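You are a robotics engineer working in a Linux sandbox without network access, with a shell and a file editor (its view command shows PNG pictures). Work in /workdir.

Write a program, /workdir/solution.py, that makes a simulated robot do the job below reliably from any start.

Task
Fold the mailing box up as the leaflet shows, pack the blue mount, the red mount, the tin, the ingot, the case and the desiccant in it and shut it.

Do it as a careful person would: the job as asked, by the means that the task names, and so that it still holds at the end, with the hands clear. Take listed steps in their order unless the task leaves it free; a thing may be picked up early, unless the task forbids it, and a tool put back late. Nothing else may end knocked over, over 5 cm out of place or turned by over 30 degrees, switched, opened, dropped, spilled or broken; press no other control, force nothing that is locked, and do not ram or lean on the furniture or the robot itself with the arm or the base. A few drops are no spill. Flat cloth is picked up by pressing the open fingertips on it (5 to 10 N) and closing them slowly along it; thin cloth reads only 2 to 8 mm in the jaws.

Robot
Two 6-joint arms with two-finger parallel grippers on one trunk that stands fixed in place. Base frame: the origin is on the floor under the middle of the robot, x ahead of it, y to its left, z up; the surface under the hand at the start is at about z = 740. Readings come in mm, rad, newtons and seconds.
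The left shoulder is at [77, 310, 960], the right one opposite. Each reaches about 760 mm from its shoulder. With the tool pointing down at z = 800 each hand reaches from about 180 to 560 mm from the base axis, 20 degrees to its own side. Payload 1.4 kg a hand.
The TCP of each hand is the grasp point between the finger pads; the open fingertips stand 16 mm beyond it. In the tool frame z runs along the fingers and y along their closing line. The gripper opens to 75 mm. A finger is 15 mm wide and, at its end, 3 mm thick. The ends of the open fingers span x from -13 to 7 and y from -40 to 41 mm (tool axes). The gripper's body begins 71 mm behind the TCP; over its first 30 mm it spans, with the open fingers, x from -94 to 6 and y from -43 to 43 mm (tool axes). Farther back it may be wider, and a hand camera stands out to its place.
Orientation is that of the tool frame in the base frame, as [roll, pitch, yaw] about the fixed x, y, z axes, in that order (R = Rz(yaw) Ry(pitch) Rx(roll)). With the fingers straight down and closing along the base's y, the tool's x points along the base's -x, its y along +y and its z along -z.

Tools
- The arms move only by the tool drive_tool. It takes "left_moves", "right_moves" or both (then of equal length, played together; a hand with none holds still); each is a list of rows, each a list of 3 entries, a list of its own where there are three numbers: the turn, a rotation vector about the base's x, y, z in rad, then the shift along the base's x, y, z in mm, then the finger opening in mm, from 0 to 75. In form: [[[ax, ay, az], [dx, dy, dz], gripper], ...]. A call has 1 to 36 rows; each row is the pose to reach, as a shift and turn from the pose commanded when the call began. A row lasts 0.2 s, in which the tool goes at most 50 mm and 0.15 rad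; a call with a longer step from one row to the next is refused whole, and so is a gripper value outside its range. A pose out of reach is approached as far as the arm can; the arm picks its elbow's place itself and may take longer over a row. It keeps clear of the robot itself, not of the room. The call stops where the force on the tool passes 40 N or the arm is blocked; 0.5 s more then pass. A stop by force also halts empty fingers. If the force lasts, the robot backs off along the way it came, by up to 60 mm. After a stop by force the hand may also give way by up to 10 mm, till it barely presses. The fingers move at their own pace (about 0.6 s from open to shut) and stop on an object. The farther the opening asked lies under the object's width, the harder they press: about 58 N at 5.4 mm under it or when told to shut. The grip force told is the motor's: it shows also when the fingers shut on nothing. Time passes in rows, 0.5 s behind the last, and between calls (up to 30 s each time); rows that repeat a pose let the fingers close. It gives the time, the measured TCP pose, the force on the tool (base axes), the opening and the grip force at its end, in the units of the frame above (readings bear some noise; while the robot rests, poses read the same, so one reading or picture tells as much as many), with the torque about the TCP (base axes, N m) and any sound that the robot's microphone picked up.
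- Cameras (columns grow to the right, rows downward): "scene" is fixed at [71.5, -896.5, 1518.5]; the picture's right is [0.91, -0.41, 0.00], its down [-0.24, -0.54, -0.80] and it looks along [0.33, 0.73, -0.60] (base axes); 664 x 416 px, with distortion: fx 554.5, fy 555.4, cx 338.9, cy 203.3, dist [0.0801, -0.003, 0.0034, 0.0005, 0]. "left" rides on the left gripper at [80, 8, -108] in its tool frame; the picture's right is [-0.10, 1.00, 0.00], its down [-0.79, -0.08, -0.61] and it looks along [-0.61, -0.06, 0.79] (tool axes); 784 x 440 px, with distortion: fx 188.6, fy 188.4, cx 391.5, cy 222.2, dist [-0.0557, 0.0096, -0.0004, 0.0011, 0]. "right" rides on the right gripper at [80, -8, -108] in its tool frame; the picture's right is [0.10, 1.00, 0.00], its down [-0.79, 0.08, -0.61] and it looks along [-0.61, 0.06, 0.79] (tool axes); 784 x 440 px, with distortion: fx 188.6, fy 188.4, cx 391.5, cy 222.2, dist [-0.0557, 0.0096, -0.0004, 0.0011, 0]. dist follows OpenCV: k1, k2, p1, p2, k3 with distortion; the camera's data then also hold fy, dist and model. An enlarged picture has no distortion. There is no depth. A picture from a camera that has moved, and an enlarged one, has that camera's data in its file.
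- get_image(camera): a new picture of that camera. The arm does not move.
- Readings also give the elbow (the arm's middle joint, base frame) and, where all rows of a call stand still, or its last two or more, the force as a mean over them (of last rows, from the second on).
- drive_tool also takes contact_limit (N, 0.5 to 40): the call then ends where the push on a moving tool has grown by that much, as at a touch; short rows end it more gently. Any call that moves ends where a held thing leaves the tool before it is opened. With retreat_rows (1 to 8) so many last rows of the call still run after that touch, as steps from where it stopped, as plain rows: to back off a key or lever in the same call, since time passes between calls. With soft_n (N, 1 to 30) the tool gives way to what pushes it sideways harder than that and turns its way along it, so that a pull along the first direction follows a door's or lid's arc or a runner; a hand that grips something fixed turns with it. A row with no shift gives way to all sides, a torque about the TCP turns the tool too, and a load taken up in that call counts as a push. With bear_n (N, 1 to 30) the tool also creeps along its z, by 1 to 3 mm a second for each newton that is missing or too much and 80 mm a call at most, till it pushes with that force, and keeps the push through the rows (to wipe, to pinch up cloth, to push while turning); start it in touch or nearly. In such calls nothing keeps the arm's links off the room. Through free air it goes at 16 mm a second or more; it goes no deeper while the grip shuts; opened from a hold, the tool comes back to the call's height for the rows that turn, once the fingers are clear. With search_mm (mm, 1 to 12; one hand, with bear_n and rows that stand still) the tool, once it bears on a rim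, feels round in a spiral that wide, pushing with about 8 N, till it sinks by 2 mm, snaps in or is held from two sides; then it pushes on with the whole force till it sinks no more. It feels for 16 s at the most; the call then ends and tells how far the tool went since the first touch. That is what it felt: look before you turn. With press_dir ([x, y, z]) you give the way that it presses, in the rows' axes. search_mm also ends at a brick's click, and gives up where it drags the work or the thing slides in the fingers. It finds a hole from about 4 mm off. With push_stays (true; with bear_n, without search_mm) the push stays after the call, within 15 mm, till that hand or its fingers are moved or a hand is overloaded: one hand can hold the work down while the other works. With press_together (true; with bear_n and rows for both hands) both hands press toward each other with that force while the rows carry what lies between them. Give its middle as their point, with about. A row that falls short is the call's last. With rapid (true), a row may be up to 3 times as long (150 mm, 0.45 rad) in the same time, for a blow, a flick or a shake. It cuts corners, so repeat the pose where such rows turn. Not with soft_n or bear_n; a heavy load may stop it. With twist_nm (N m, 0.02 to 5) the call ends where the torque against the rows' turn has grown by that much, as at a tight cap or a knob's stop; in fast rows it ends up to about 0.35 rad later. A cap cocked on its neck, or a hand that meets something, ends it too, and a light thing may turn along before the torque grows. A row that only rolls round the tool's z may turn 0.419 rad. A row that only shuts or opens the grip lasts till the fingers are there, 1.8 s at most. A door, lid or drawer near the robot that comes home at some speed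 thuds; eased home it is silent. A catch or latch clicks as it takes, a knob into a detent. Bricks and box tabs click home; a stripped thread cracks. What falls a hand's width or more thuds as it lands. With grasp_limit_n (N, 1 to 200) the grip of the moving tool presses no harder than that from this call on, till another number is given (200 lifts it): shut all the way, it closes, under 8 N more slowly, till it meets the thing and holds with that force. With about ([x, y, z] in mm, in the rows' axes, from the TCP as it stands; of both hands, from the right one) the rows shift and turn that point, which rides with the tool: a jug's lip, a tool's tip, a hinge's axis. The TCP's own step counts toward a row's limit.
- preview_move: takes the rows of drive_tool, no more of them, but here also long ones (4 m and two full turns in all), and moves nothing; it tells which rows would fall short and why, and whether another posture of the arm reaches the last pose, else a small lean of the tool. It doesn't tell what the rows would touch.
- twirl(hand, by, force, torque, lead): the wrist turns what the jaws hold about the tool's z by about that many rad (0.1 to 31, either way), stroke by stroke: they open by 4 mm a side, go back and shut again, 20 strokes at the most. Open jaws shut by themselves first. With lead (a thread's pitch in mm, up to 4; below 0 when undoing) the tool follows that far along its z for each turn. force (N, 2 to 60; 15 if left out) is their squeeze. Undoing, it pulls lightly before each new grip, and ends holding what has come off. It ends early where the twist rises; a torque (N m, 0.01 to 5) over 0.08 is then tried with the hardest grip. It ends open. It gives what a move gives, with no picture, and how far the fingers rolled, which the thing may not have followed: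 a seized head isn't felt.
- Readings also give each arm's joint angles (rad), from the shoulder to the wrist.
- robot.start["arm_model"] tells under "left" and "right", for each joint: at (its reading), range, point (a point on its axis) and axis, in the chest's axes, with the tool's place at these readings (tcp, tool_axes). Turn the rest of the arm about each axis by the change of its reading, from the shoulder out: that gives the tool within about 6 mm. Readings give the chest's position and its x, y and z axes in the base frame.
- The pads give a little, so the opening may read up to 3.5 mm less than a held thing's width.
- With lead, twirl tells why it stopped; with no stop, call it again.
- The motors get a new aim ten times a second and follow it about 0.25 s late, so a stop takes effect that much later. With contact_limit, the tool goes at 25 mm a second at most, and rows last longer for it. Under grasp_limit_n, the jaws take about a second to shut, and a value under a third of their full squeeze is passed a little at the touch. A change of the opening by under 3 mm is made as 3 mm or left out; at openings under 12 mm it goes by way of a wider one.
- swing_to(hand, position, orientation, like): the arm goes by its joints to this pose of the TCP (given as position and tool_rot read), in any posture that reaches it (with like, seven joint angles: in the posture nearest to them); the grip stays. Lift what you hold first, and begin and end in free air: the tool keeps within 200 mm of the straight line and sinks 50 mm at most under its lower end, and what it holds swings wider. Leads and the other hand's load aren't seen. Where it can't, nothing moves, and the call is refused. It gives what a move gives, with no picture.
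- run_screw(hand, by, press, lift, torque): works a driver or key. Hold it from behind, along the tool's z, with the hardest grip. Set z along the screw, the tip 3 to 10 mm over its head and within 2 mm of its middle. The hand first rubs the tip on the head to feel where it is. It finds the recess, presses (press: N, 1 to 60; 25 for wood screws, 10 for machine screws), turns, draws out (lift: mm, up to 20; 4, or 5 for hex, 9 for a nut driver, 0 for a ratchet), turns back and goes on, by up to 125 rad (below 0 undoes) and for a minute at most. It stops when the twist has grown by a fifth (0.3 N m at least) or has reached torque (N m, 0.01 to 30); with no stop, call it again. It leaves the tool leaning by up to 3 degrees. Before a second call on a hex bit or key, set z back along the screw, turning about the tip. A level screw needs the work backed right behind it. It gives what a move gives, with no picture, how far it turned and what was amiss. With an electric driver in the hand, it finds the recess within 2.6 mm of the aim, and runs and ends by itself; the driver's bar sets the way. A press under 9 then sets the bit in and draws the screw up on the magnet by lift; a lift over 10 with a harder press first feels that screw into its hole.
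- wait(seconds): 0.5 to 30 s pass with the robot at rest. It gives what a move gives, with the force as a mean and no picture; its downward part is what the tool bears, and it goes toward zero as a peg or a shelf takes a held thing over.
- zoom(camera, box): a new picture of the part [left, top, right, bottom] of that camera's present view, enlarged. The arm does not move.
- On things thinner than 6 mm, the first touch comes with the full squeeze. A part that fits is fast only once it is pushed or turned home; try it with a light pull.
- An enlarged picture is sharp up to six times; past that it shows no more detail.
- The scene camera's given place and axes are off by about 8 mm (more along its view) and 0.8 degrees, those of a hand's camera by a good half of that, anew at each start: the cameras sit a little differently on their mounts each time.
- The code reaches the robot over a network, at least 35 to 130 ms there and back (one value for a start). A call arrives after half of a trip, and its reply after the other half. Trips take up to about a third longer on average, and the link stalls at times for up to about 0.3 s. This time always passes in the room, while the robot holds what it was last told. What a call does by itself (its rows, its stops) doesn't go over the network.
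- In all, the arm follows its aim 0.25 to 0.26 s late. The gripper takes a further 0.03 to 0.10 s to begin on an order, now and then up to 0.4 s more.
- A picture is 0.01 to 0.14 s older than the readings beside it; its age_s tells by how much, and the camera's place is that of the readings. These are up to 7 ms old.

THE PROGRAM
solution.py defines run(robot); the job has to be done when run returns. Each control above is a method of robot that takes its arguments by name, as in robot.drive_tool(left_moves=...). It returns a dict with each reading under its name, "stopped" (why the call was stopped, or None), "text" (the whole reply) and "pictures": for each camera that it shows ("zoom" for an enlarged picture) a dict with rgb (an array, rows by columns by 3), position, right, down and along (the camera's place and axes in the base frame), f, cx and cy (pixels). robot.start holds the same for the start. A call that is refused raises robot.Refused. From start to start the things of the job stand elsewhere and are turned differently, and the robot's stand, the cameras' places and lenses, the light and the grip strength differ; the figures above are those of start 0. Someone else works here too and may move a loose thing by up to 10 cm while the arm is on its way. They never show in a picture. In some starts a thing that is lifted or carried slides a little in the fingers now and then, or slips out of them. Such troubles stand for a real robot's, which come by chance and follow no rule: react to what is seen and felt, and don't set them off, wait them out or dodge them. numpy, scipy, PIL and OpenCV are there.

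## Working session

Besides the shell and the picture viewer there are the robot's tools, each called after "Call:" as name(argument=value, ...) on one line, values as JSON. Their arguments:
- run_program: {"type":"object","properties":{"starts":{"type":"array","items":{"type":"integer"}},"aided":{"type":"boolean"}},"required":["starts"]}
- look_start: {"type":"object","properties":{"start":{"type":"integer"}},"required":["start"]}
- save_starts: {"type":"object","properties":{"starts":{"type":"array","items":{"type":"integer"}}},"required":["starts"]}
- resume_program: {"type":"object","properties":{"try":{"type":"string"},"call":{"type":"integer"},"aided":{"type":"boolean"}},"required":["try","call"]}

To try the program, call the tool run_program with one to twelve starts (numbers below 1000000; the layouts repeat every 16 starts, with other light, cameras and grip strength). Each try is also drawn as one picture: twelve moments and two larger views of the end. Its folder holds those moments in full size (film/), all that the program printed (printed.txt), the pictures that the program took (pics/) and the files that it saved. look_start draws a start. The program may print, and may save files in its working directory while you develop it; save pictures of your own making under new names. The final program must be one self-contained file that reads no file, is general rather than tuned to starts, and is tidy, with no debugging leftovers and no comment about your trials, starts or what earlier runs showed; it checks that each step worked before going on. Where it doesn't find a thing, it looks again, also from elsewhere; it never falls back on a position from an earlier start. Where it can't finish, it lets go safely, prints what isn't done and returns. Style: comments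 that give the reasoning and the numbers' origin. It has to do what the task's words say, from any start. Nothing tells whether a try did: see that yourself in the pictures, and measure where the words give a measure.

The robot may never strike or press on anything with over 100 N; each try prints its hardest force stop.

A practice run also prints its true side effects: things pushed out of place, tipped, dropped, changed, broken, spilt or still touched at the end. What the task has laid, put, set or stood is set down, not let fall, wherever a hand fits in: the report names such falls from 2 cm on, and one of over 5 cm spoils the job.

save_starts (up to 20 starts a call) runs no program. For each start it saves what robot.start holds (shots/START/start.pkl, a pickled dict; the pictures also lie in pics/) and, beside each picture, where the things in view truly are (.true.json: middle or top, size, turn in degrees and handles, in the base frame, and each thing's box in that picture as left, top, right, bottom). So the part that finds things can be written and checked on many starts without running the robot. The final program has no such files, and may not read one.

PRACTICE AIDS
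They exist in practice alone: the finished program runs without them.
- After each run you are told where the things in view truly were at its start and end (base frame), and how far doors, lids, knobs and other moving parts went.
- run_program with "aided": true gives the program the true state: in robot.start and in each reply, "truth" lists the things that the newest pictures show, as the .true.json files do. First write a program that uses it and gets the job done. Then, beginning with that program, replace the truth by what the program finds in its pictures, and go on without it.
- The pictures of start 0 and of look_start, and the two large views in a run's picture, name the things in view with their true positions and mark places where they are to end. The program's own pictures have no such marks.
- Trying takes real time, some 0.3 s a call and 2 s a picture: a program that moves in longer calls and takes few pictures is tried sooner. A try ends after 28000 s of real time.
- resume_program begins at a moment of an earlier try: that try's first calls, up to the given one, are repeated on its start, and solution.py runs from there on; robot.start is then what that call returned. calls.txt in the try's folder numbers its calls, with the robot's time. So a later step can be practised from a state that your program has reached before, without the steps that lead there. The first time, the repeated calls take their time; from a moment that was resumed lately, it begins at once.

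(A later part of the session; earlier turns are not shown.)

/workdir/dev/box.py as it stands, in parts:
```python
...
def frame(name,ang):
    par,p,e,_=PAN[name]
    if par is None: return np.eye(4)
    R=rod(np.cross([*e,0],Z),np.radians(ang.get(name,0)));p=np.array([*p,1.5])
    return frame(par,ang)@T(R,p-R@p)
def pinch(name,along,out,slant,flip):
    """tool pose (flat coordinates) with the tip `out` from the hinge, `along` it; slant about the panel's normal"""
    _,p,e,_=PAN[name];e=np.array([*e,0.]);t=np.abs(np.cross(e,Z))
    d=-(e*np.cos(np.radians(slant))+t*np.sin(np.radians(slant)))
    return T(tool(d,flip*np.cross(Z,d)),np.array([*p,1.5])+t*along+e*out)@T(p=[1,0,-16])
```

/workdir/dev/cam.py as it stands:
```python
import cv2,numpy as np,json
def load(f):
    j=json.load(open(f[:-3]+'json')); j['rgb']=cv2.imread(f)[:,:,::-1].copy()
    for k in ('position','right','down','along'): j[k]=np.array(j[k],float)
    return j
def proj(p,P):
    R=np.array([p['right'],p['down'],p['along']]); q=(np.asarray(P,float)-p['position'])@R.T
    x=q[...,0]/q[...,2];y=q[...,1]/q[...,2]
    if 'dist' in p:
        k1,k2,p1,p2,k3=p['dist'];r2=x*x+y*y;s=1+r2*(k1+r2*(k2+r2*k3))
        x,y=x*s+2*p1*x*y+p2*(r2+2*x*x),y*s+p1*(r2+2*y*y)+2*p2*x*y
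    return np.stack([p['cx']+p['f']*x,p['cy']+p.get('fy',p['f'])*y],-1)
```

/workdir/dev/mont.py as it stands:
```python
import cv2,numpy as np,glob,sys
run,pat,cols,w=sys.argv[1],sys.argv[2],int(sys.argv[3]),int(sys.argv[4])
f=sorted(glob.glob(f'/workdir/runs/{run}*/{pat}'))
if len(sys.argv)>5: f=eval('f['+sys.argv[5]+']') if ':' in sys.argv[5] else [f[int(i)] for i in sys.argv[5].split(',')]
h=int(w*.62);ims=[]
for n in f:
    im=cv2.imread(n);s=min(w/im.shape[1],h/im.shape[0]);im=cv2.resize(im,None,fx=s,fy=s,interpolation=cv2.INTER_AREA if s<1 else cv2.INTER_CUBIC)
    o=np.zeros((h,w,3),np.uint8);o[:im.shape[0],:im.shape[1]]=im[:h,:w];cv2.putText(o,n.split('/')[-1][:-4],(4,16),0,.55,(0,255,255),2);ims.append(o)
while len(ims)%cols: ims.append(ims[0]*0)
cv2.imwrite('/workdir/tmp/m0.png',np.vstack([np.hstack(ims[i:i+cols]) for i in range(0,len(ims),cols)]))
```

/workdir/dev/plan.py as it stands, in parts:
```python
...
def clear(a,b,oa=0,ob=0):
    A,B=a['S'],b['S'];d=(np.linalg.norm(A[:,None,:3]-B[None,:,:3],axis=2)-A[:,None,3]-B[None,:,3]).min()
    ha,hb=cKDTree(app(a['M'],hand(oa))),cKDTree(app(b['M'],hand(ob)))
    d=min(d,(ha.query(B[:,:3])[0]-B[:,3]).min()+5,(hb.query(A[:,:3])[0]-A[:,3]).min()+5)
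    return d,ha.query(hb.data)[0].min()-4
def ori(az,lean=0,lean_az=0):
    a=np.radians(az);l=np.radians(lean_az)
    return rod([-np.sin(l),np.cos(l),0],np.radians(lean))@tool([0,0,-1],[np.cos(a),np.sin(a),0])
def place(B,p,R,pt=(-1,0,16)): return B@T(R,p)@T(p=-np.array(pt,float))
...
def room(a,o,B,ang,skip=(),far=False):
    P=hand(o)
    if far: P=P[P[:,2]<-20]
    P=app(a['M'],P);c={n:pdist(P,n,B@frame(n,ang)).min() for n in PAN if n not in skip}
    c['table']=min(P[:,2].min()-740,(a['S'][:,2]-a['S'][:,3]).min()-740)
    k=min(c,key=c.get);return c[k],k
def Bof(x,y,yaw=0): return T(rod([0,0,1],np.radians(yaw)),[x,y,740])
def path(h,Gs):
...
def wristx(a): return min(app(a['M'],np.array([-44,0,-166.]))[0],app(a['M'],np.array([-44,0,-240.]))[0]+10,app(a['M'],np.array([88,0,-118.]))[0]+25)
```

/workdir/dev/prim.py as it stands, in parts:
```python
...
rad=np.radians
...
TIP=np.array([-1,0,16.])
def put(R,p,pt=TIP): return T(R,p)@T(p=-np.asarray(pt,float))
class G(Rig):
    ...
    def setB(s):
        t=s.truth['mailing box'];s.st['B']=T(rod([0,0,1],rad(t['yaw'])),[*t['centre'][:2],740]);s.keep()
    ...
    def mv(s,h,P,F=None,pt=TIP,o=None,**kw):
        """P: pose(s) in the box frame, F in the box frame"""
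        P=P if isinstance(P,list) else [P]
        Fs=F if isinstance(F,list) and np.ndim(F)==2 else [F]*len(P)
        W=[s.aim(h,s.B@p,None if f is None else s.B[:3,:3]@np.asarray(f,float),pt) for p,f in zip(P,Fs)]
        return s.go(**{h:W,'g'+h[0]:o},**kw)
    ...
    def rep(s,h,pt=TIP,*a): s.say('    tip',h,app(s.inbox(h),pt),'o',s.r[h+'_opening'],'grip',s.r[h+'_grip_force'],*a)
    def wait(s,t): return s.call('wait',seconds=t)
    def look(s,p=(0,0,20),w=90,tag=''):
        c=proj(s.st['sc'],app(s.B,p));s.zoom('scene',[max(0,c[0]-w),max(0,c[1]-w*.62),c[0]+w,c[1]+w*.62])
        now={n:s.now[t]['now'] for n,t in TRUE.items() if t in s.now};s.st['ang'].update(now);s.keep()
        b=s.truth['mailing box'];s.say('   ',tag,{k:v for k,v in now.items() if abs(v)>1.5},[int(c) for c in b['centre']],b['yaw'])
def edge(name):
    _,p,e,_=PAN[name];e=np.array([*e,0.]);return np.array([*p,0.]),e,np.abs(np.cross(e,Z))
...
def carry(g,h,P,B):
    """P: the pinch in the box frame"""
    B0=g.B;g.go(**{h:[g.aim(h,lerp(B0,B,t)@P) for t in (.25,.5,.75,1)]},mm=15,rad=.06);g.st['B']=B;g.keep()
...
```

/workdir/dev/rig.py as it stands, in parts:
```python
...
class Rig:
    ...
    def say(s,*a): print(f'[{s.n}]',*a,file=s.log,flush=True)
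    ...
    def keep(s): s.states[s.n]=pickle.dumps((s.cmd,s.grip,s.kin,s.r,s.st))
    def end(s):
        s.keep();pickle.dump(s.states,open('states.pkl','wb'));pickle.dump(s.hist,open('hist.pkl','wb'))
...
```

View /workdir/tmp/m0.png

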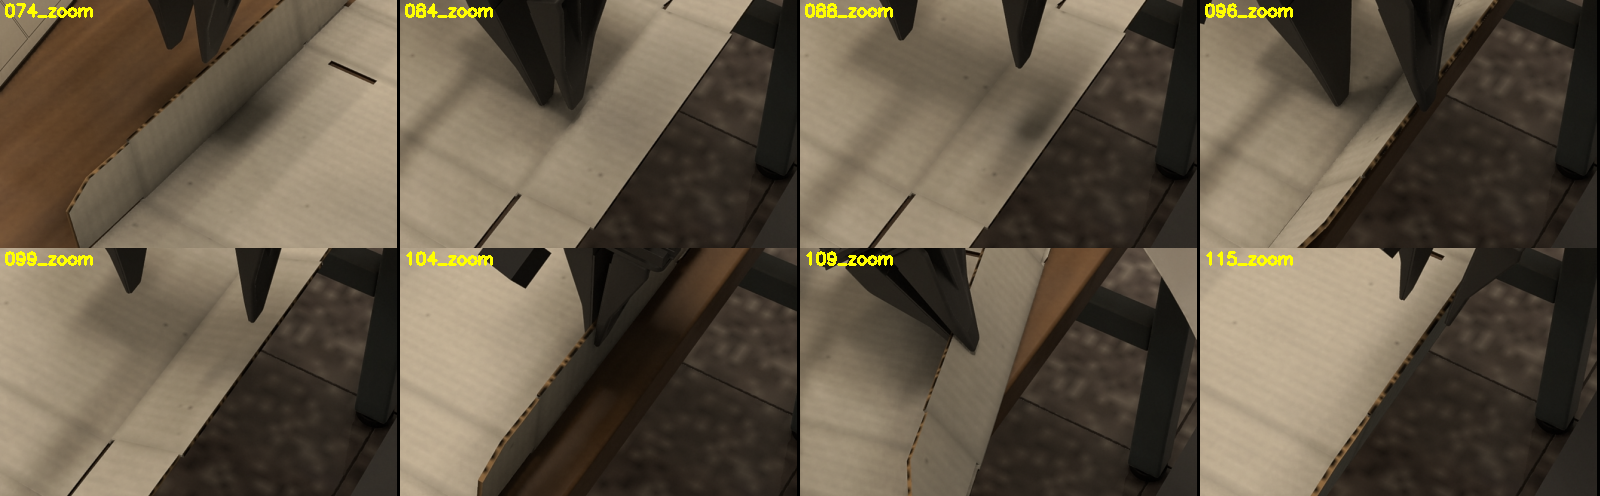

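```bash
cd /workdir && cat > tmp/s4.py <<'E'
import sys;sys.path.insert(0,'dev')
from plan import *
for x,y,yaw in ((375,170,0),(400,170,0),(400,130,0),(400,100,0)):
  B=Bof(x,y,yaw);print(x,y,yaw)
  for sd,su in (('near',-1),('far',1)):
    for m,sv in (('front',-1),('back',1)):
      n=f'{sd} {m} ear'
      for flip in (1,-1):
        A=[{'near side':86,'far side':86,n:a} for a in range(0,141,20)]
        P=path('left',[B@frame(n,a)@pinch(n,su*3,30,su*90,flip) for a in A])
        if P is None: continue
        rm=min(room(p,3,B,a,skip=(n,)) for p,a in zip(P,A))
        best=[]
        for hu,hv in ((-su*55,-160),(0,-160),(0,-40),(-su*40,-40)):
          for az in (165,180):
            hp=path('right',[place(B,[hu,hv,3],ori(az,30,-90))])
            if hp is None: continue
            c=np.min([clear(p,hp[0],3,40) for p in P],0);best.append((round(min(c)),hu,hv,az,round(hp[0]['mg'])))
        print('  ',n,flip,'mg',round(min(p['mg'] for p in P)),'wx',round(min(map(wristx,P))),round(rm[0]),rm[1],sorted(best)[::-1][:3])
E
python3 tmp/s4.py
```

```text
375 170 0
   near front ear 1 mg 36 wx 234 6 near side [(2, 55, -160, 180, 60), (-1, 55, -160, 165, 61), (-2, 0, -160, 165, 62)]
   near back ear -1 mg 25 wx 234 6 near side [(152, 55, -160, 180, 60), (135, 55, -160, 165, 61), (130, 0, -160, 165, 62)]
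   far front ear 1 mg 3 wx 391 0 far side [(9, -55, -160, 165, 59), (0, -55, -160, 180, 61), (-11, 0, -160, 165, 62)]
   far back ear -1 mg 33 wx 391 0 far side [(153, -55, -160, 165, 59), (139, 0, -160, 165, 62), (135, 0, -160, 180, 63)]
400 170 0
   near front ear 1 mg 38 wx 259 6 near side [(2, 55, -160, 180, 54), (-1, 55, -160, 165, 56), (-2, 0, -160, 165, 62)]
   near back ear -1 mg 30 wx 259 6 near side [(152, 55, -160, 180, 54), (135, 55, -160, 165, 56), (130, 0, -160, 165, 62)]
   far front ear 1 mg 4 wx 416 0 far side [(9, -55, -160, 165, 63), (0, -55, -160, 180, 63), (-10, 0, -160, 165, 62)]
   far back ear -1 mg 28 wx 416 0 far side [(153, -55, -160, 165, 63), (139, 0, -160, 165, 62), (135, 0, -160, 180, 62)]
400 130 0
   near front ear 1 mg 32 wx 259 6 near side [(2, 55, -160, 180, 55), (-1, 55, -160, 165, 56), (-2, 0, -160, 165, 61)]
   near back ear -1 mg 25 wx 259 6 near side [(152, 55, -160, 180, 55), (135, 55, -160, 165, 56), (130, 0, -160, 165, 61)]
   far back ear -1 mg 27 wx 416 0 far side [(153, -55, -160, 165, 60), (139, 0, -160, 165, 61), (135, 0, -160, 180, 61)]
400 100 0
   near front ear 1 mg 29 wx 259 6 near side [(2, 55, -160, 180, 55), (-1, 55, -160, 165, 56), (-2, 0, -160, 165, 60)]
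   near back ear -1 mg 17 wx 259 6 near side [(152, 55, -160, 180, 55), (135, 55, -160, 165, 56), (130, 0, -160, 165, 60)]
   far back ear -1 mg 26 wx 416 0 far side [(153, -55, -160, 165, 57), (139, 0, -160, 165, 60), (135, 0, -160, 180, 60)]
```

```bash
cd /workdir && cat > tmp/s4.py <<'E'
import sys;sys.path.insert(0,'dev')
from plan import *
for x,y,yaw in ((375,170,0),(400,170,0),(400,150,-10),(400,190,0)):
  B=Bof(x,y,yaw);print(x,y,yaw)
  for sd,su in (('near',-1),('far',1)):
      n=f'{sd} front ear'
      for flip in (1,-1):
        A=[{'near side':86,'far side':86,n:a} for a in range(0,141,20)]
        P=path('left',[B@frame(n,a)@pinch(n,su*3,30,su*90,flip) for a in A])
        if P is None: continue
        best=[]
        for hu,hv in ((-su*60,-165),(0,-165)):
         for ln,la in ((45,-90),(50,-100),(40,-110),(45,-75)):
          for az in (150,180):
            hp=path('right',[place(B,[hu,hv,3],ori(az,ln,la))])
            if hp is None or wristx(hp[0])<220: continue
            c=np.min([clear(p,hp[0],3,0) for p in P],0);best.append((round(min(c)),hu,hv,az,ln,la,round(hp[0]['mg'])))
        print('  ',n,flip,'mg',round(min(p['mg'] for p in P)),sorted(best)[::-1][:4])
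print('right worker')
for x,y,yaw in ((375,100,0),(375,60,0),(400,60,0),(400,30,0),(400,80,-20),(400,60,-20)):
  B=Bof(x,y,yaw);print(x,y,yaw)
  for sd,su in (('near',-1),('far',1)):
      n=f'{sd} front ear'
      for flip in (1,-1):
        A=[{'near side':86,'far side':86,n:a} for a in range(0,141,20)]
        P=path('right',[B@frame(n,a)@pinch(n,su*3,30,su*90,flip) for a in A])
        if P is None: continue
        print('  ',n,flip,'mg',round(min(p['mg'] for p in P)),round(min(map(wristx,P))))
E
python3 tmp/s4.py
```

```text
375 170 0
   near front ear 1 mg 36 [(45, 60, -165, 180, 45, -75, 43), (42, 60, -165, 180, 50, -100, 48), (32, 60, -165, 180, 45, -90, 47), (30, 60, -165, 150, 45, -75, 43)]
   far front ear 1 mg 3 [(82, -60, -165, 150, 50, -100, 39), (65, -60, -165, 150, 40, -110, 38), (60, -60, -165, 150, 45, -90, 48), (57, 0, -165, 150, 50, -100, 49)]
400 170 0
   near front ear 1 mg 38 [(45, 60, -165, 180, 45, -75, 42), (42, 60, -165, 180, 50, -100, 47), (32, 60, -165, 180, 45, -90, 47), (30, 60, -165, 150, 45, -75, 43)]
   far front ear 1 mg 4 [(82, -60, -165, 150, 50, -100, 45), (65, -60, -165, 150, 40, -110, 44), (60, -60, -165, 150, 45, -90, 49), (57, 0, -165, 150, 50, -100, 48)]
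400 150 -10
   near front ear 1 mg 47 [(45, 60, -165, 180, 45, -75, 45), (42, 60, -165, 180, 50, -100, 52), (32, 60, -165, 180, 45, -90, 50), (30, 60, -165, 150, 45, -75, 44)]
   far front ear 1 mg 9 [(81, -60, -165, 150, 50, -100, 31), (65, -60, -165, 150, 40, -110, 32), (58, -60, -165, 150, 45, -90, 38), (57, 0, -165, 150, 50, -100, 42)]
400 190 0
   near front ear 1 mg 42 [(45, 60, -165, 180, 45, -75, 42), (42, 60, -165, 180, 50, -100, 48), (32, 60, -165, 180, 45, -90, 48), (30, 60, -165, 150, 45, -75, 43)]
   far front ear 1 mg 6 [(82, -60, -165, 150, 50, -100, 45), (65, -60, -165, 150, 40, -110, 46), (60, -60, -165, 150, 45, -90, 49), (57, 0, -165, 150, 50, -100, 50)]
right worker
375 100 0
375 60 0
   far front ear 1 mg 11 391
400 60 0
400 30 0
   far front ear 1 mg 4 416
400 80 -20
   far front ear 1 mg 17 381
400 60 -20
   far front ear 1 mg 19 381
```

```bash
cd /workdir && cat >> dev/prim.py <<'E'
def hold(g,h,u,v,R,P=8,o=0,up=70,z=3):
    g.mv(h,put(R,[u,v,z+up]),o=o);g.mv(h,put(R,[u,v,z+12]));g.mv(h,put(R,[u,v,z]),F=[0,0,-2],mm=8);g.mv(h,put(R,[u,v,z]),F=[0,0,-P],mm=10);g.rep(h)
    g.st['hold']=(h,u,v,R,z);g.keep()
def unhold(g,up=70):
    h,u,v,R,z=g.st['hold'];g.mv(h,put(R,[u,v,z]),F=[0,0,-1]);g.mv(h,put(R,[u,v,z+up]))
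def ear(g,h,sd,m,top,a0=20,wait=5):
    n=f'{sd} {m} ear';su=1 if sd=='far' else -1;flip=1 if m=='front' else -1
    s=min(86,g.st['ang'][sd+' side']+5)
    at=lambda a,dz=0:T(p=[0,0,dz])@frame(n,{sd+' side':s,n:a})@pinch(n,su*3,30,su*90,flip)
    pre=T(p=(at(0)-at(a0))[:3,3]*.7)
    g.mv(h,pre@at(a0,70),o=36);g.mv(h,pre@at(a0),mm=20);g.rep(h)
    g.mv(h,at(a0),o=0,hold=3);g.rep(h);g.look(edge(n)[0]*[.8,1,0],60,'pinched')
    g.mv(h,[at(a) for a in np.linspace(a0,top,9)[1:]],rad=.14);g.wait(wait);g.look(edge(n)[0]*[.8,1,0],60,'turned')
    rest=(top-13)/1.5
    g.mv(h,[at(a) for a in np.linspace(top,rest,4)[1:]],rad=.14)
    g.mv(h,at(rest),o=20,hold=1);g.mv(h,at(rest,70));g.look(edge(n)[0]*[.8,1,0],60,'released');g.setB()
E
cat > dev/exp.py <<'E'
from prim import *
def run(robot):
    g=G(robot,('031',90))
    try: main(g)
    except Short: pass
    finally: g.end()
def main(g):
    h='left'
    hold(g,'right',60,-165,ori(180,45,-85));ear(g,h,'near','front',135);unhold(g,30)
    hold(g,'right',-60,-165,ori(155,45,-100),up=30);ear(g,h,'far','front',135);unhold(g)
E
```

```text
(no output)
```

Call:
resume_program(try="031_start7", call=90, aided=true)

```text
start 7: the program ran to its end; ended at 222 s after 34 calls; force stops 0; side effects: none; picture: runs/032_start7/film.png
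truly, at the start (base frame, mm): mailing box middle [468.0, 92.0, 741.0], turned -3.0 degrees; blue mount middle [373.0, -186.0, 749.0], turned -61.0 degrees; mailing box inside top [468.0, 94.0, 743.0], turned -3.0 degrees; red mount middle [502.0, -272.0, 749.0], turned -158.0 degrees; tin middle [481.0, -377.0, 750.0], turned 49.0 degrees; ingot middle [696.0, -197.0, 748.0], turned -62.0 degrees; case middle [607.0, -236.0, 749.0], turned 175.0 degrees; desiccant middle [401.0, -302.0, 751.0], turned 25.0 degrees; mailing box left front ear middle [342.0, -14.0, 741.0], turned to -0.0 degrees (shut 90.0, open 0.0); mailing box left side middle [348.0, 99.0, 741.0], turned to 0.0 degrees (shut 90.0, open 0.0); mailing box left back ear middle [354.0, 209.0, 741.0], turned to 0.0 degrees (shut 90.0, open 0.0); mailing box front wall middle [463.0, -18.0, 741.0], turned to -0.0 degrees (shut 90.0, open 0.0); mailing box wall top middle [461.0, -45.0, 741.0], turned to -0.0 degrees (shut 90.0, open 0.0); mailing box inner wall middle [460.0, -72.0, 741.0], turned to 0.0 degrees (shut 90.0, open 0.0); mailing box back wall middle [474.0, 203.0, 741.0], turned to -0.0 degrees (shut 90.0, open 0.0); mailing box left lid wing middle [369.0, 317.0, 741.0], turned to 0.0 degrees (shut 90.0, open 0.0)
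truly, at the end (base frame, mm): mailing box middle [376.0, 174.0, 742.0], turned 1.0 degrees; blue mount middle [373.0, -186.0, 749.0], turned -61.0 degrees; mailing box inside top [376.0, 176.0, 743.0], turned 1.0 degrees; red mount middle [502.0, -272.0, 749.0], turned -158.0 degrees; case middle [607.0, -236.0, 749.0], turned 175.0 degrees; mailing box right front ear middle [448.0, 85.0, 769.0], turned to 77.5 degrees (shut 90.0, open 0.0); mailing box inner wall middle [378.0, 9.0, 741.0], turned to 0.0 degrees (shut 90.0, open 0.0); mailing box left front ear middle [304.0, 84.0, 771.0], turned to 77.8 degrees (shut 90.0, open 0.0); mailing box wall top middle [378.0, 36.0, 742.0], turned to -0.0 degrees (shut 90.0, open 0.0); mailing box front wall middle [377.0, 63.0, 742.0], turned to 0.0 degrees (shut 90.0, open 0.0); mailing box right side middle [476.0, 175.0, 766.0], turned to 83.0 degrees (shut 90.0, open 0.0); mailing box left side middle [275.0, 173.0, 765.0], turned to 77.7 degrees (shut 90.0, open 0.0); mailing box right back ear middle [475.0, 285.0, 765.0], turned to -1.0 degrees (shut 90.0, open 0.0); mailing box back wall middle [375.0, 285.0, 742.0], turned to -0.1 degrees (shut 90.0, open 0.0); mailing box left back ear middle [274.0, 283.0, 765.0], turned to 0.1 degrees (shut 90.0, open 0.0); leaflet middle [776.0, 100.0, 873.0], turned -78.0 degrees
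truly, parts that move: mailing box left front ear turns from 90 (shut) to 0 (open) degrees: -0 at the start, -0.1 to 134 on the way, 77.8 at the end; mailing box left side turns from 90 (shut) to 0 (open) degrees: 0 at the start, 0 to 132.9 on the way, 77.7 at the end; mailing box left back ear turns from 90 (shut) to 0 (open) degrees: 0 at the start, 0 to 0.1 on the way, 0.1 at the end; mailing box front wall turns from 90 (shut) to 0 (open) degrees: -0 at the start, -1.3 to 0.9 on the way, 0 at the end; mailing box wall top turns from 90 (shut) to 0 (open) degrees: -0 at the start, -0.1 to 0.3 on the way, -0 at the end; mailing box inner wall turns from 90 (shut) to 0 (open) degrees: 0 at the start, 0 to 0.7 on the way, 0 at the end; mailing box back wall turns from 90 (shut) to 0 (open) degrees: -0 at the start, -0.1 to 0.4 on the way, -0.1 at the end; mailing box left lid wing turns from 90 (shut) to 0 (open) degrees: 0 at the start, 0 to 0.1 on the way, 0.1 at the end
```

```bash
cd /workdir && grep -v '] go' runs/032_start7/log.txt; python3 dev/mont.py 032 'pics/*zoom.png' 3 500 -6:
```

```text
[94]     tip right [  58.6 -169.6   -1.1] o 0.0 grip 39.5
[96]     tip left [ -97.6 -113.9   30.1] o 36.6 grip 0.1
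[97]     tip left [ -90.9 -112.8   30.6] o 2.0 grip 53.8
[98]     pinched {'near side': 82.2, 'near front ear': 19.5, 'far side': 82.0} [374, 172, 742] 1.0
[101]     turned {'near side': 82.9, 'near front ear': 134.0, 'far side': 82.0} [373, 172, 743] 1.0
[105]     released {'near side': 77.8, 'near front ear': 77.9, 'far side': 82.0} [374, 172, 742] 1.0
[111]     tip right [ -61.5 -169.    -0.3] o 0.0 grip 40.1
[113]     tip left [  96.  -113.1   33. ] o 36.0 grip 0.0
[114]     tip left [  87.9 -111.7   32. ] o 2.0 grip 54.0
[115]     pinched {'near side': 77.7, 'near front ear': 77.8, 'far side': 85.2, 'far front ear': 20.1} [374, 175, 742] 1.0
[118]     turned {'near side': 77.7, 'near front ear': 77.8, 'far side': 84.7, 'far front ear': 133.3} [376, 174, 742] 1.0
[122]     released {'near side': 77.7, 'near front ear': 77.8, 'far side': 83.0, 'far front ear': 77.5} [376, 174, 742] 1.0
```

View /workdir/tmp/m0.png

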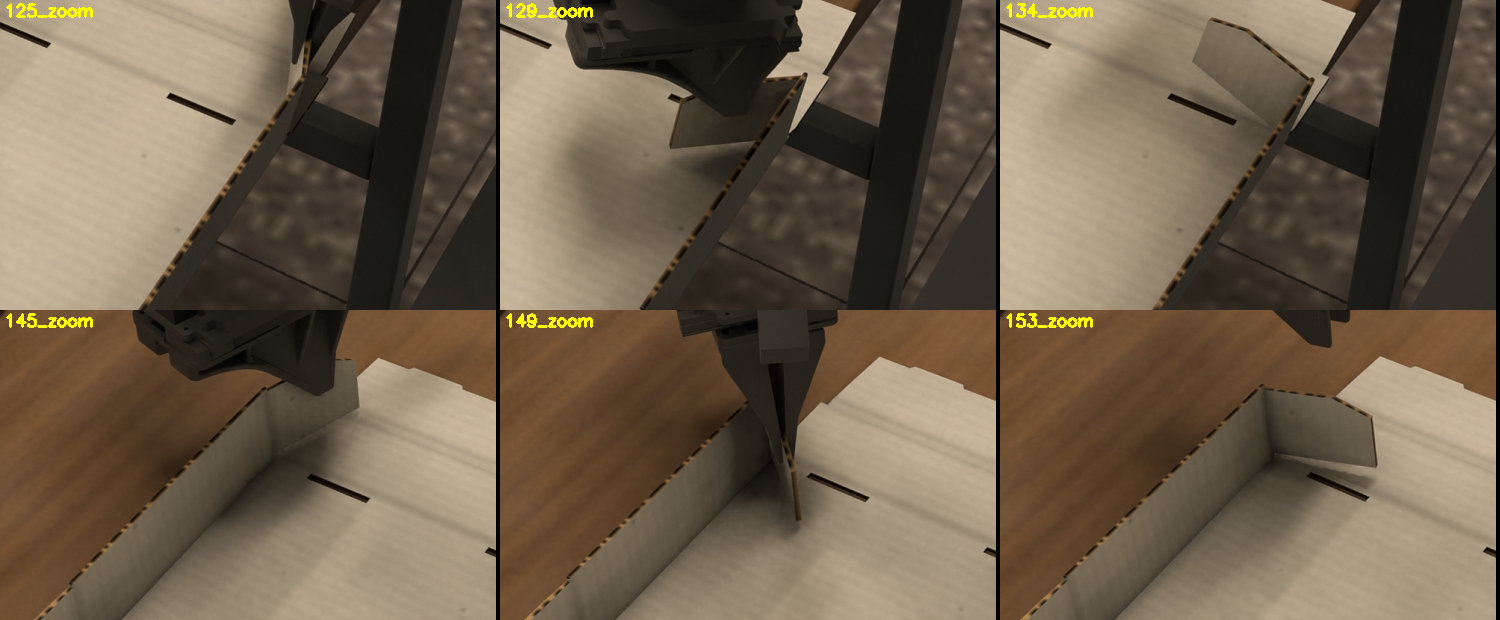

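```bash
cd /workdir && cat > tmp/s4.py <<'E'
import sys;sys.path.insert(0,'dev')
from plan import *
ang={'near side':85,'far side':85,'near front ear':80,'far front ear':80}
def tilt(sv,a):
    R=rod([1,0,0],np.radians(-sv*a));p=np.array([0,sv*86.6,1.5]);return T(R,p-R@p)
for x,y,yaw in ((375,170,0),(400,170,0),(400,110,0),(400,60,0)):
  B=Bof(x,y,yaw);print(x,y,yaw)
  for n in ('near side','far side'):
   for flip in (1,-1):
    o=[]
    for sl in (15,25,35,45):
      best=0
      for top in range(30,95,10):
        A=range(0,top+1,10);P=path('left',[B@tilt(-1,a)@frame(n,ang)@pinch(n,-35,24,sl,flip) for a in A])
        if P is None or min(p['mg'] for p in P)<8 or min(map(wristx,P))<225: break
        rm=min(room(p,3,B@tilt(-1,a),{**ang,'front wall':a},skip=(n,)) for p,a in zip(P,A))
        if rm[0]<2: break
        best=top
      o.append(best)
    print('  ',n,flip,o)
print('roll')
for x,y,yaw in ((375,170,0),(375,130,0),(400,130,0),(400,100,0),(400,70,0),(375,100,0)):
  B=Bof(x,y,yaw);print(x,y,yaw)
  for az in (180,0):
   for side in (0,15):
    S=rod([0,1,0],np.radians(-side))
    W=[(-190,22,35),(-140,35,30),(-88,72,15),(-75,70,5),(-75,53,0),(-83,22,0)]
    P=path('right',[place(B,[0,v,z],S@ori(az,l,-90)) for v,z,l in W])
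    if P is None: continue
    best=[]
    for hv in (40,65):
      for haz in (150,180,90,130):
       for ln in (20,35):
        hp=path('left',[place(B,[0,hv,3],ori(haz,ln,90))])
        if hp is None or wristx(hp[0])<220: continue
        c=np.min([clear(p,hp[0],50,0) for p in P],0);best.append((round(min(c)),hv,haz,ln,round(hp[0]['mg'])))
    print('   ',az,side,round(min(p['mg'] for p in P)),round(min(map(wristx,P))),sorted(best)[::-1][:3],sorted([b for b in best if b[1]==40])[::-1][:2])
E
python3 tmp/s4.py
```

```text
375 170 0
   near side 1 [50, 60, 70, 80]
   near side -1 [0, 0, 0, 0]
   far side 1 [0, 0, 0, 0]
   far side -1 [0, 30, 40, 50]
400 170 0
   near side 1 [50, 60, 70, 80]
   near side -1 [0, 0, 0, 0]
   far side 1 [0, 0, 0, 0]
   far side -1 [0, 0, 30, 40]
400 110 0
   near side 1 [40, 50, 60, 70]
   near side -1 [0, 0, 0, 0]
   far side 1 [0, 0, 0, 0]
   far side -1 [0, 0, 0, 30]
400 60 0
   near side 1 [30, 40, 50, 60]
   near side -1 [0, 0, 0, 0]
   far side 1 [0, 0, 0, 0]
   far side -1 [0, 0, 0, 0]
roll
375 170 0
    180 15 32 279 [(101, 65, 180, 35, 53), (76, 40, 180, 35, 53), (67, 65, 150, 35, 53)] [(76, 40, 180, 35, 53), (43, 40, 150, 35, 53)]
375 130 0
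    180 0 19 311 [(101, 65, 180, 35, 53), (76, 40, 180, 35, 53), (64, 65, 150, 35, 53)] [(76, 40, 180, 35, 53), (39, 40, 150, 35, 53)]
    180 15 40 279 [(101, 65, 180, 35, 53), (76, 40, 180, 35, 53), (67, 65, 150, 35, 53)] [(76, 40, 180, 35, 53), (43, 40, 150, 35, 53)]
400 130 0
    180 0 11 336 [(101, 65, 180, 35, 53), (76, 40, 180, 35, 53), (64, 65, 150, 35, 53)] [(76, 40, 180, 35, 53), (39, 40, 180, 20, 57)]
    180 15 37 304 [(101, 65, 180, 35, 53), (76, 40, 180, 35, 53), (67, 65, 150, 35, 53)] [(76, 40, 180, 35, 53), (43, 40, 150, 35, 53)]
400 100 0
    180 0 20 336 [(101, 65, 180, 35, 53), (76, 40, 180, 35, 53), (64, 65, 180, 20, 57)] [(76, 40, 180, 35, 53), (42, 40, 180, 20, 58)]
    180 15 42 304 [(101, 65, 180, 35, 53), (76, 40, 180, 35, 53), (67, 65, 150, 35, 53)] [(76, 40, 180, 35, 53), (43, 40, 150, 35, 54)]
400 70 0
    180 0 25 336 [(101, 65, 180, 35, 53), (76, 40, 180, 35, 54), (68, 65, 180, 20, 58)] [(76, 40, 180, 35, 54), (46, 40, 180, 20, 59)]
    180 15 47 304 [(101, 65, 180, 35, 53), (76, 40, 180, 35, 54), (67, 65, 150, 35, 54)] [(76, 40, 180, 35, 54), (43, 40, 150, 35, 54)]
375 100 0
    180 0 25 311 [(101, 65, 180, 35, 53), (76, 40, 180, 35, 53), (64, 65, 180, 20, 61)] [(76, 40, 180, 35, 53), (42, 40, 180, 20, 62)]
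    180 15 45 279 [(101, 65, 180, 35, 53), (76, 40, 180, 35, 53), (67, 65, 150, 35, 53)] [(76, 40, 180, 35, 53), (43, 40, 150, 35, 54)]
```

```bash
cd /workdir && cat >> dev/prim.py <<'E'
def tiltT(sv,a):
    R=rod([1,0,0],rad(-sv*a));p=np.array([0,sv*86.6,1.5]);return T(R,p-R@p)
def grab(g,h,n,along,out,slant,flip,o=30,a=None):
    a=min(90,g.st['ang'][n]+4) if a is None else a
    at=lambda d=0:frame(n,{n:a})@pinch(n,along,out+d,slant,flip)
    g.mv(h,at(60),o=o);g.mv(h,at(),mm=20);g.mv(h,at(),o=0,hold=3);g.rep(h);return at
def tilt(g,h,at,sv,top,wait=4,back=0):
    g.mv(h,[tiltT(sv,a)@at() for a in np.linspace(0,top,7)],F=[0,0,-2],rad=.08);g.wait(wait);g.rep(h);g.look((0,sv*60,60),110,'tilted')
    g.mv(h,[tiltT(sv,a)@at() for a in np.linspace(top,back,5)[1:]],rad=.1)
E
cat > dev/exp.py <<'E'
from prim import *
def run(robot):
    g=G(robot,('032',124))
    try: main(g)
    except Short: pass
    finally: g.end()
def main(g):
    h='left'
    g.mv('right',put(ori(180,30,-90),[0,-330,140]))
    g.mv(h,put(ori(170),[0,-30,110]))
    at=grab(g,h,'near side',-35,22,32,1);carry(g,h,at(),Bof(400,170))
    tilt(g,h,at,-1,62);carry(g,h,at(),Bof(400,135))
    g.mv(h,at(),o=25,hold=1);g.mv(h,at(60));g.look();g.setB()
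    hold(g,h,0,50,ori(175,33,90),P=18)
    S=rod([0,1,0],rad(-8));h='right';P=lambda v,z,l,o=0:put(S@ori(180,l,-90),[0,v,z],TIP+[0,o/2,0])
    g.say(P(0,0,0)[:3,1])
    g.mv(h,P(-200,70,35),o=0);g.mv(h,P(-195,18,35));g.look((0,-100,40),80)
    for w in ((-140,32,30),(-110,55,22),(-88,74,12)):
        g.mv(h,P(*w),mm=10,rad=.05);g.rep(h);g.look((0,-100,40),80,w)
E
```

```text
(no output)
```

Call:
resume_program(try="032_start7", call=124, aided=true)

```text
start 7: the program ran to its end; ended at 264 s after 27 calls; force stops 0; side effects: rt box is still touched; rt box inner is still touched; picture: runs/033_start7/film.png
truly, at the start (base frame, mm): mailing box middle [468.0, 92.0, 741.0], turned -3.0 degrees; blue mount middle [373.0, -186.0, 749.0], turned -61.0 degrees; mailing box inside top [468.0, 94.0, 743.0], turned -3.0 degrees; red mount middle [502.0, -272.0, 749.0], turned -158.0 degrees; tin middle [481.0, -377.0, 750.0], turned 49.0 degrees; ingot middle [696.0, -197.0, 748.0], turned -62.0 degrees; case middle [607.0, -236.0, 749.0], turned 175.0 degrees; desiccant middle [401.0, -302.0, 751.0], turned 25.0 degrees; mailing box left front ear middle [342.0, -14.0, 741.0], turned to -0.0 degrees (shut 90.0, open 0.0); mailing box left side middle [348.0, 99.0, 741.0], turned to 0.0 degrees (shut 90.0, open 0.0); mailing box left back ear middle [354.0, 209.0, 741.0], turned to 0.0 degrees (shut 90.0, open 0.0); mailing box front wall middle [463.0, -18.0, 741.0], turned to -0.0 degrees (shut 90.0, open 0.0); mailing box wall top middle [461.0, -45.0, 741.0], turned to -0.0 degrees (shut 90.0, open 0.0); mailing box inner wall middle [460.0, -72.0, 741.0], turned to 0.0 degrees (shut 90.0, open 0.0); mailing box back wall middle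 [474.0, 203.0, 741.0], turned to -0.0 degrees (shut 90.0, open 0.0); mailing box left lid wing middle [369.0, 317.0, 741.0], turned to 0.0 degrees (shut 90.0, open 0.0)
truly, at the end (base frame, mm): mailing box middle [400.0, 141.0, 741.0], turned 1.0 degrees; blue mount middle [373.0, -186.0, 749.0], turned -61.0 degrees; mailing box inside top [400.0, 142.0, 743.0], turned 1.0 degrees; red mount middle [502.0, -272.0, 749.0], turned -158.0 degrees; ingot middle [696.0, -197.0, 748.0], turned -62.0 degrees; case middle [607.0, -236.0, 749.0], turned 175.0 degrees; desiccant middle [401.0, -302.0, 751.0], turned 25.0 degrees; mailing box inner wall middle [401.0, 42.0, 819.0], turned to 4.9 degrees (shut 90.0, open 0.0); mailing box wall top middle [401.0, 43.0, 792.0], turned to 5.8 degrees (shut 90.0, open 0.0); mailing box back wall middle [399.0, 251.0, 741.0], turned to 0.1 degrees (shut 90.0, open 0.0); mailing box front wall middle [401.0, 49.0, 765.0], turned to 77.1 degrees (shut 90.0, open 0.0); mailing box right front ear middle [474.0, 56.0, 771.0], turned to 85.9 degrees (shut 90.0, open 0.0); mailing box left front ear middle [326.0, 54.0, 772.0], turned to 85.4 degrees (shut 90.0, open 0.0); mailing box left back ear middle [296.0, 250.0, 764.0], turned to 0.1 degrees (shut 90.0, open 0.0); mailing box right back ear middle [501.0, 252.0, 765.0], turned to -1.0 degrees (shut 90.0, open 0.0); mailing box left side middle [297.0, 140.0, 765.0], turned to 74.3 degrees (shut 90.0, open 0.0)
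truly, parts that move: mailing box left front ear turns from 90 (shut) to 0 (open) degrees: -0 at the start, -0.1 to 134 on the way, 85.4 at the end; mailing box left side turns from 90 (shut) to 0 (open) degrees: 0 at the start, 0 to 82.9 on the way, 74.3 at the end; mailing box left back ear turns from 90 (shut) to 0 (open) degrees: 0 at the start, 0 to 0.1 on the way, 0.1 at the end; mailing box front wall turns from 90 (shut) to 0 (open) degrees: -0 at the start, -1.3 to 77.1 on the way, 77.1 at the end; mailing box wall top turns from 90 (shut) to 0 (open) degrees: -0 at the start, -0.1 to 5.8 on the way, 5.8 at the end; mailing box inner wall turns from 90 (shut) to 0 (open) degrees: 0 at the start, 0 to 4.9 on the way, 4.9 at the end; mailing box back wall turns from 90 (shut) to 0 (open) degrees: -0 at the start, -1.9 to 0.1 on the way, 0.1 at the end; mailing box left lid wing turns from 90 (shut) to 0 (open) degrees: 0 at the start, 0 to 0.1 on the way, 0.1 at the end
```

```bash
cd /workdir && grep -v '] go' runs/033_start7/log.txt; python3 dev/mont.py 033 'pics/*zoom.png' 3 500 -6:
```

```text
[129]     tip left [-98.2 -35.3  23.2] o 2.0 grip 53.9
[132]     tip left [-100.   -83.2   57.6] o 2.0 grip 54.2
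[133]     tilted {'near side': 81.5, 'near front ear': 82.7, 'far front ear': 81.3, 'front wall': 58.7, 'wall top': 2.0, 'back wall': -1.9} [400, 124, 819] 1.0
[138]      {'near side': 77.9, 'near front ear': 77.3, 'far front ear': 76.8, 'front wall': 30.6} [400, 141, 741] 1.0
[142]     tip left [-0.5 53.7  2.5] o 0.0 grip 41.1
[142] [0. 1. 0.]
[145]      {'near side': 77.8, 'far side': 79.0, 'front wall': 30.6} [400, 141, 741] 1.0
[146]     tip right [   2.7 -145.8   33.9] o 0.0 grip 40.1
[147]     (-140, 32, 30) {'near front ear': 77.3, 'far front ear': 76.8, 'front wall': 42.8, 'wall top': 2.6, 'inner wall': 2.3} [400, 141, 741] 1.0
[148]     tip right [   3.1 -118.    53.8] o 0.0 grip 39.6
[149]     (-110, 55, 22) {'near front ear': 80.7, 'far front ear': 81.4, 'front wall': 62.1, 'wall top': 5.6, 'inner wall': 4.8} [400, 141, 741] 1.0
[150]     tip right [  2.3 -97.3  71.2] o 0.0 grip 40.0
[151]     (-88, 74, 12) {'near front ear': 85.4, 'far front ear': 85.9, 'front wall': 77.1, 'wall top': 5.8, 'inner wall': 4.9} [400, 141, 741] 1.0
```

View /workdir/tmp/m0.png

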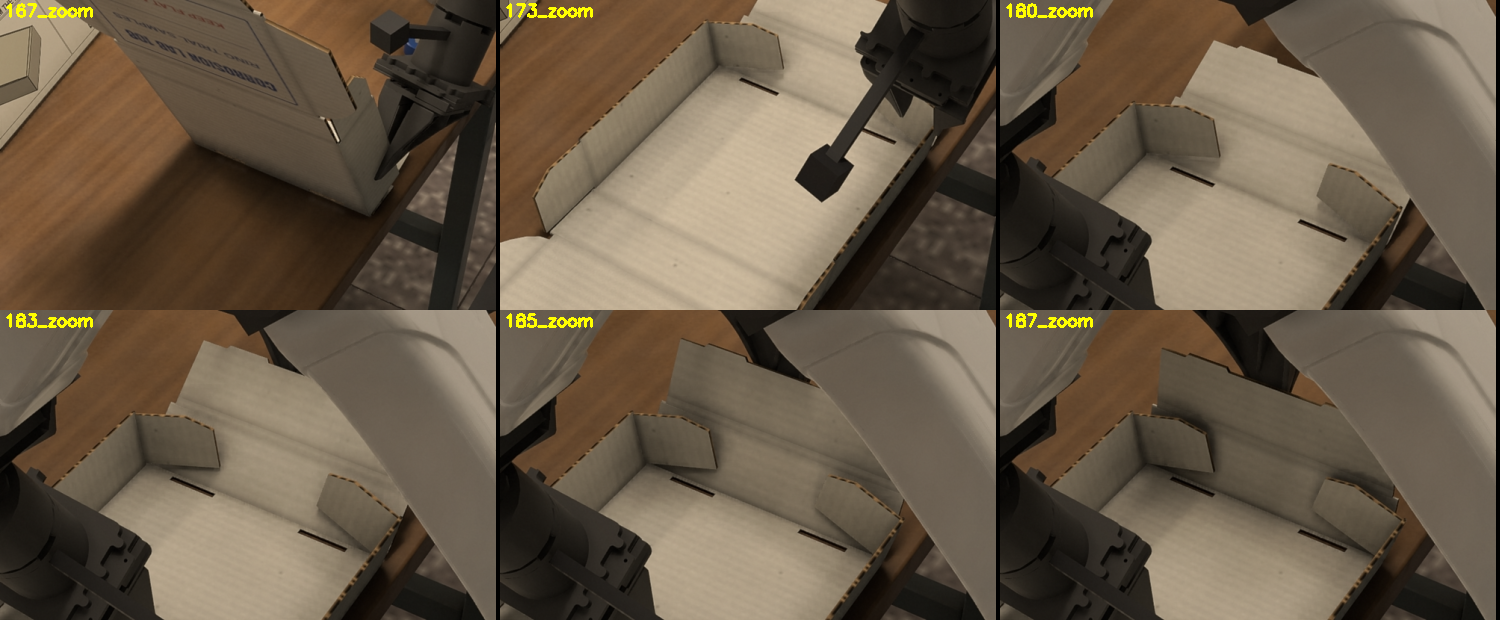

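```bash
cd /workdir && cat > dev/exp.py <<'E'
from prim import *
def run(robot):
    g=G(robot,('033',151))
    try: main(g)
    except Short: pass
    finally: g.end()
def main(g):
    S=rod([0,1,0],rad(-8));h='right';lead=lambda o:TIP+[0,o/2,0];P=lambda v,z,l,o=0:put(S@ori(180,l,-90),[0,v,z],lead(o))
    o0=0
    for v,z,l,o,fv,fz in ((-80,78,8,0,3,0),(-68,76,4,0,3.5,-2),(-58,66,0,0,2,-4),(-54,54,0,0,0,-5),(-54,54,0,48,0,-5),(-56,42,0,44,-2,-5),(-62,30,0,36,-1,-3),(-70,24,0,22,0,-1)):
        W=[P(v,z,l,oo) for oo in np.linspace(o0,o,5)[1:]] if o>o0 else [P(v,z,l,o)]
        g.mv(h,W,F=[0,fv,fz],pt=lead(o),o=list(np.linspace(o0,o,5)[1:]) if o>o0 else [o],mm=5,rad=.03);o0=o;g.rep(h,lead(o));g.look((0,-80,40),70,(v,z,o))
    r=g.mv(h,P(-77,24,0,12),o=0,hold=3);g.rep(h);g.look((0,-80,40),70)
    g.mv(h,P(-77,24,0,12),o=30,hold=3);g.look((0,-80,40),70)
E
```

```text
(no output)
```

Call:
resume_program(try="033_start7", call=151, aided=true)

```text
start 7: the program ran to its end; ended at 282 s after 20 calls; force stops 0; side effects: rt box is still touched; rt box front is still touched; rt box inner is still touched; picture: runs/034_start7/film.png
truly, at the start (base frame, mm): mailing box middle [468.0, 92.0, 741.0], turned -3.0 degrees; blue mount middle [373.0, -186.0, 749.0], turned -61.0 degrees; mailing box inside top [468.0, 94.0, 743.0], turned -3.0 degrees; red mount middle [502.0, -272.0, 749.0], turned -158.0 degrees; tin middle [481.0, -377.0, 750.0], turned 49.0 degrees; ingot middle [696.0, -197.0, 748.0], turned -62.0 degrees; case middle [607.0, -236.0, 749.0], turned 175.0 degrees; desiccant middle [401.0, -302.0, 751.0], turned 25.0 degrees; mailing box left front ear middle [342.0, -14.0, 741.0], turned to -0.0 degrees (shut 90.0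, open 0.0); mailing box left side middle [348.0, 99.0, 741.0], turned to 0.0 degrees (shut 90.0, open 0.0); mailing box left back ear middle [354.0, 209.0, 741.0], turned to 0.0 degrees (shut 90.0, open 0.0); mailing box front wall middle [463.0, -18.0, 741.0], turned to -0.0 degrees (shut 90.0, open 0.0); mailing box wall top middle [461.0, -45.0, 741.0], turned to -0.0 degrees (shut 90.0, open 0.0); mailing box inner wall middle [460.0, -72.0, 741.0], turned to 0.0 degrees (shut 90.0, open 0.0); mailing box back wall middle [474.0, 203.0, 741.0], turned to -0.0 degrees (shut 90.0, open 0.0); mailing box left lid wing middle [369.0, 317.0, 741.0], turned to 0.0 degrees (shut 90.0, open 0.0)
truly, at the end (base frame, mm): mailing box middle [400.0, 141.0, 741.0], turned 1.0 degrees; blue mount middle [373.0, -186.0, 749.0], turned -61.0 degrees; mailing box inside top [400.0, 142.0, 743.0], turned 1.0 degrees; red mount middle [502.0, -272.0, 749.0], turned -158.0 degrees; tin middle [481.0, -377.0, 750.0], turned 49.0 degrees; ingot middle [696.0, -197.0, 748.0], turned -62.0 degrees; case middle [607.0, -236.0, 749.0], turned 175.0 degrees; desiccant middle [401.0, -302.0, 751.0], turned 25.0 degrees; mailing box wall top middle [401.0, 63.0, 792.0], turned to 6.9 degrees (shut 90.0, open 0.0); mailing box front wall middle [401.0, 58.0, 765.0], turned to 99.5 degrees (shut 90.0, open 0.0); mailing box inner wall middle [401.0, 73.0, 817.0], turned to 6.1 degrees (shut 90.0, open 0.0); mailing box back wall middle [399.0, 252.0, 741.0], turned to 0.1 degrees (shut 90.0, open 0.0); mailing box left front ear middle [317.0, 72.0, 774.0], turned to 121.0 degrees (shut 90.0, open 0.0); mailing box right front ear middle [484.0, 78.0, 771.0], turned to 131.2 degrees (shut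 90.0, open 0.0); mailing box left back ear middle [293.0, 250.0, 763.0], turned to 0.1 degrees (shut 90.0, open 0.0); mailing box right back ear middle [504.0, 252.0, 764.0], turned to -0.9 degrees (shut 90.0, open 0.0)
truly, parts that move: mailing box left front ear turns from 90 (shut) to 0 (open) degrees: -0 at the start, -0 to 121.1 on the way, 121 at the end; mailing box left side turns from 90 (shut) to 0 (open) degrees: 0 at the start, 0 to 82.3 on the way, 77.8 at the end; mailing box left back ear turns from 90 (shut) to 0 (open) degrees: 0 at the start, 0 to 0.1 on the way, 0.1 at the end; mailing box front wall turns from 90 (shut) to 0 (open) degrees: -0 at the start, -0 to 99.5 on the way, 99.5 at the end; mailing box wall top turns from 90 (shut) to 0 (open) degrees: -0 at the start, -0 to 10.9 on the way, 6.9 at the end; mailing box inner wall turns from 90 (shut) to 0 (open) degrees: 0 at the start, 0 to 9.6 on the way, 6.1 at the end; mailing box back wall turns from 90 (shut) to 0 (open) degrees: -0 at the start, -1.9 to 0.1 on the way, 0.1 at the end; mailing box left lid wing turns from 90 (shut) to 0 (open) degrees: 0 at the start, 0 to 0 on the way, 0 at the end
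```

```bash
cd /workdir && grep -v '] go' runs/034_start7/log.txt; grep -i 'click\|sound' runs/034_start7/log.txt | cut -c1-250; python3 dev/mont.py 034 'pics/*zoom.png' 4 450 -10:
```

```text
[152]     tip right [  1.7 -76.4  79.7] o 0.0 grip 39.6
[153]     (-80, 78, 0) {'near front ear': 91.9, 'far front ear': 92.2, 'front wall': 91.0, 'wall top': 6.3, 'inner wall': 4.7} [400, 141, 741] 1.0
[154]     tip right [  1.7 -68.   77.5] o 0.0 grip 39.8
[155]     (-68, 76, 0) {'near front ear': 106.0, 'far front ear': 110.0, 'front wall': 94.4, 'wall top': 10.0, 'inner wall': 7.6} [400, 141, 741] 1.0
[156]     tip right [ -0.2 -71.8  66.1] o 0.0 grip 40.0
[157]     (-58, 66, 0) {'near front ear': 109.9, 'far front ear': 117.4, 'front wall': 95.3, 'wall top': 9.1, 'inner wall': 6.3} [400, 141, 741] 1.0
[158]     tip right [ -1.8 -77.   54.1] o 0.0 grip 39.7
[159]     (-54, 54, 0) {'near front ear': 107.3, 'far front ear': 115.0, 'front wall': 95.0, 'wall top': 8.4, 'inner wall': 5.8} [400, 141, 741] 1.0
[160]     tip right [ -4.6 -78.8  41.8] o 47.9 grip 0.0
[161]     (-54, 54, 48) {'near front ear': 120.7, 'far front ear': 135.4, 'front wall': 98.4, 'wall top': 8.2, 'inner wall': 7.1} [400, 141, 741] 1.0
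[162]     tip right [ -6.3 -85.   32.4] o 44.7 grip 0.1
[163]     (-56, 42, 44) {'near front ear': 106.3, 'far front ear': 117.4, 'front wall': 96.0, 'wall top': 10.9, 'inner wall': 9.6} [400, 141, 741] 1.0
[164]     tip right [ -5.9 -83.8  31.8] o 35.0 grip 0.0
[165]     (-62, 30, 36) {'near front ear': 105.0, 'far front ear': 114.7, 'front wall': 95.5, 'wall top': 10.1, 'inner wall': 8.9} [400, 141, 741] 1.0
[166]     tip right [ -5.4 -83.4  32. ] o 21.2 grip 0.1
[167]     (-70, 24, 22) {'near front ear': 104.9, 'far front ear': 111.8, 'front wall': 95.5, 'wall top': 9.1, 'inner wall': 8.3} [400, 141, 741] 1.0
[168]     tip right [ -2.5 -86.3  32.7] o 0.0 grip 38.2
[169]      {'near front ear': 97.0, 'far front ear': 98.9, 'front wall': 92.8, 'wall top': 8.8, 'inner wall': 7.7} [400, 141, 741] 1.0
[171]      {'near front ear': 121.0, 'far front ear': 131.2, 'front wall': 99.5, 'wall top': 6.9, 'inner wall': 6.1} [400, 141, 741] 1.0
```

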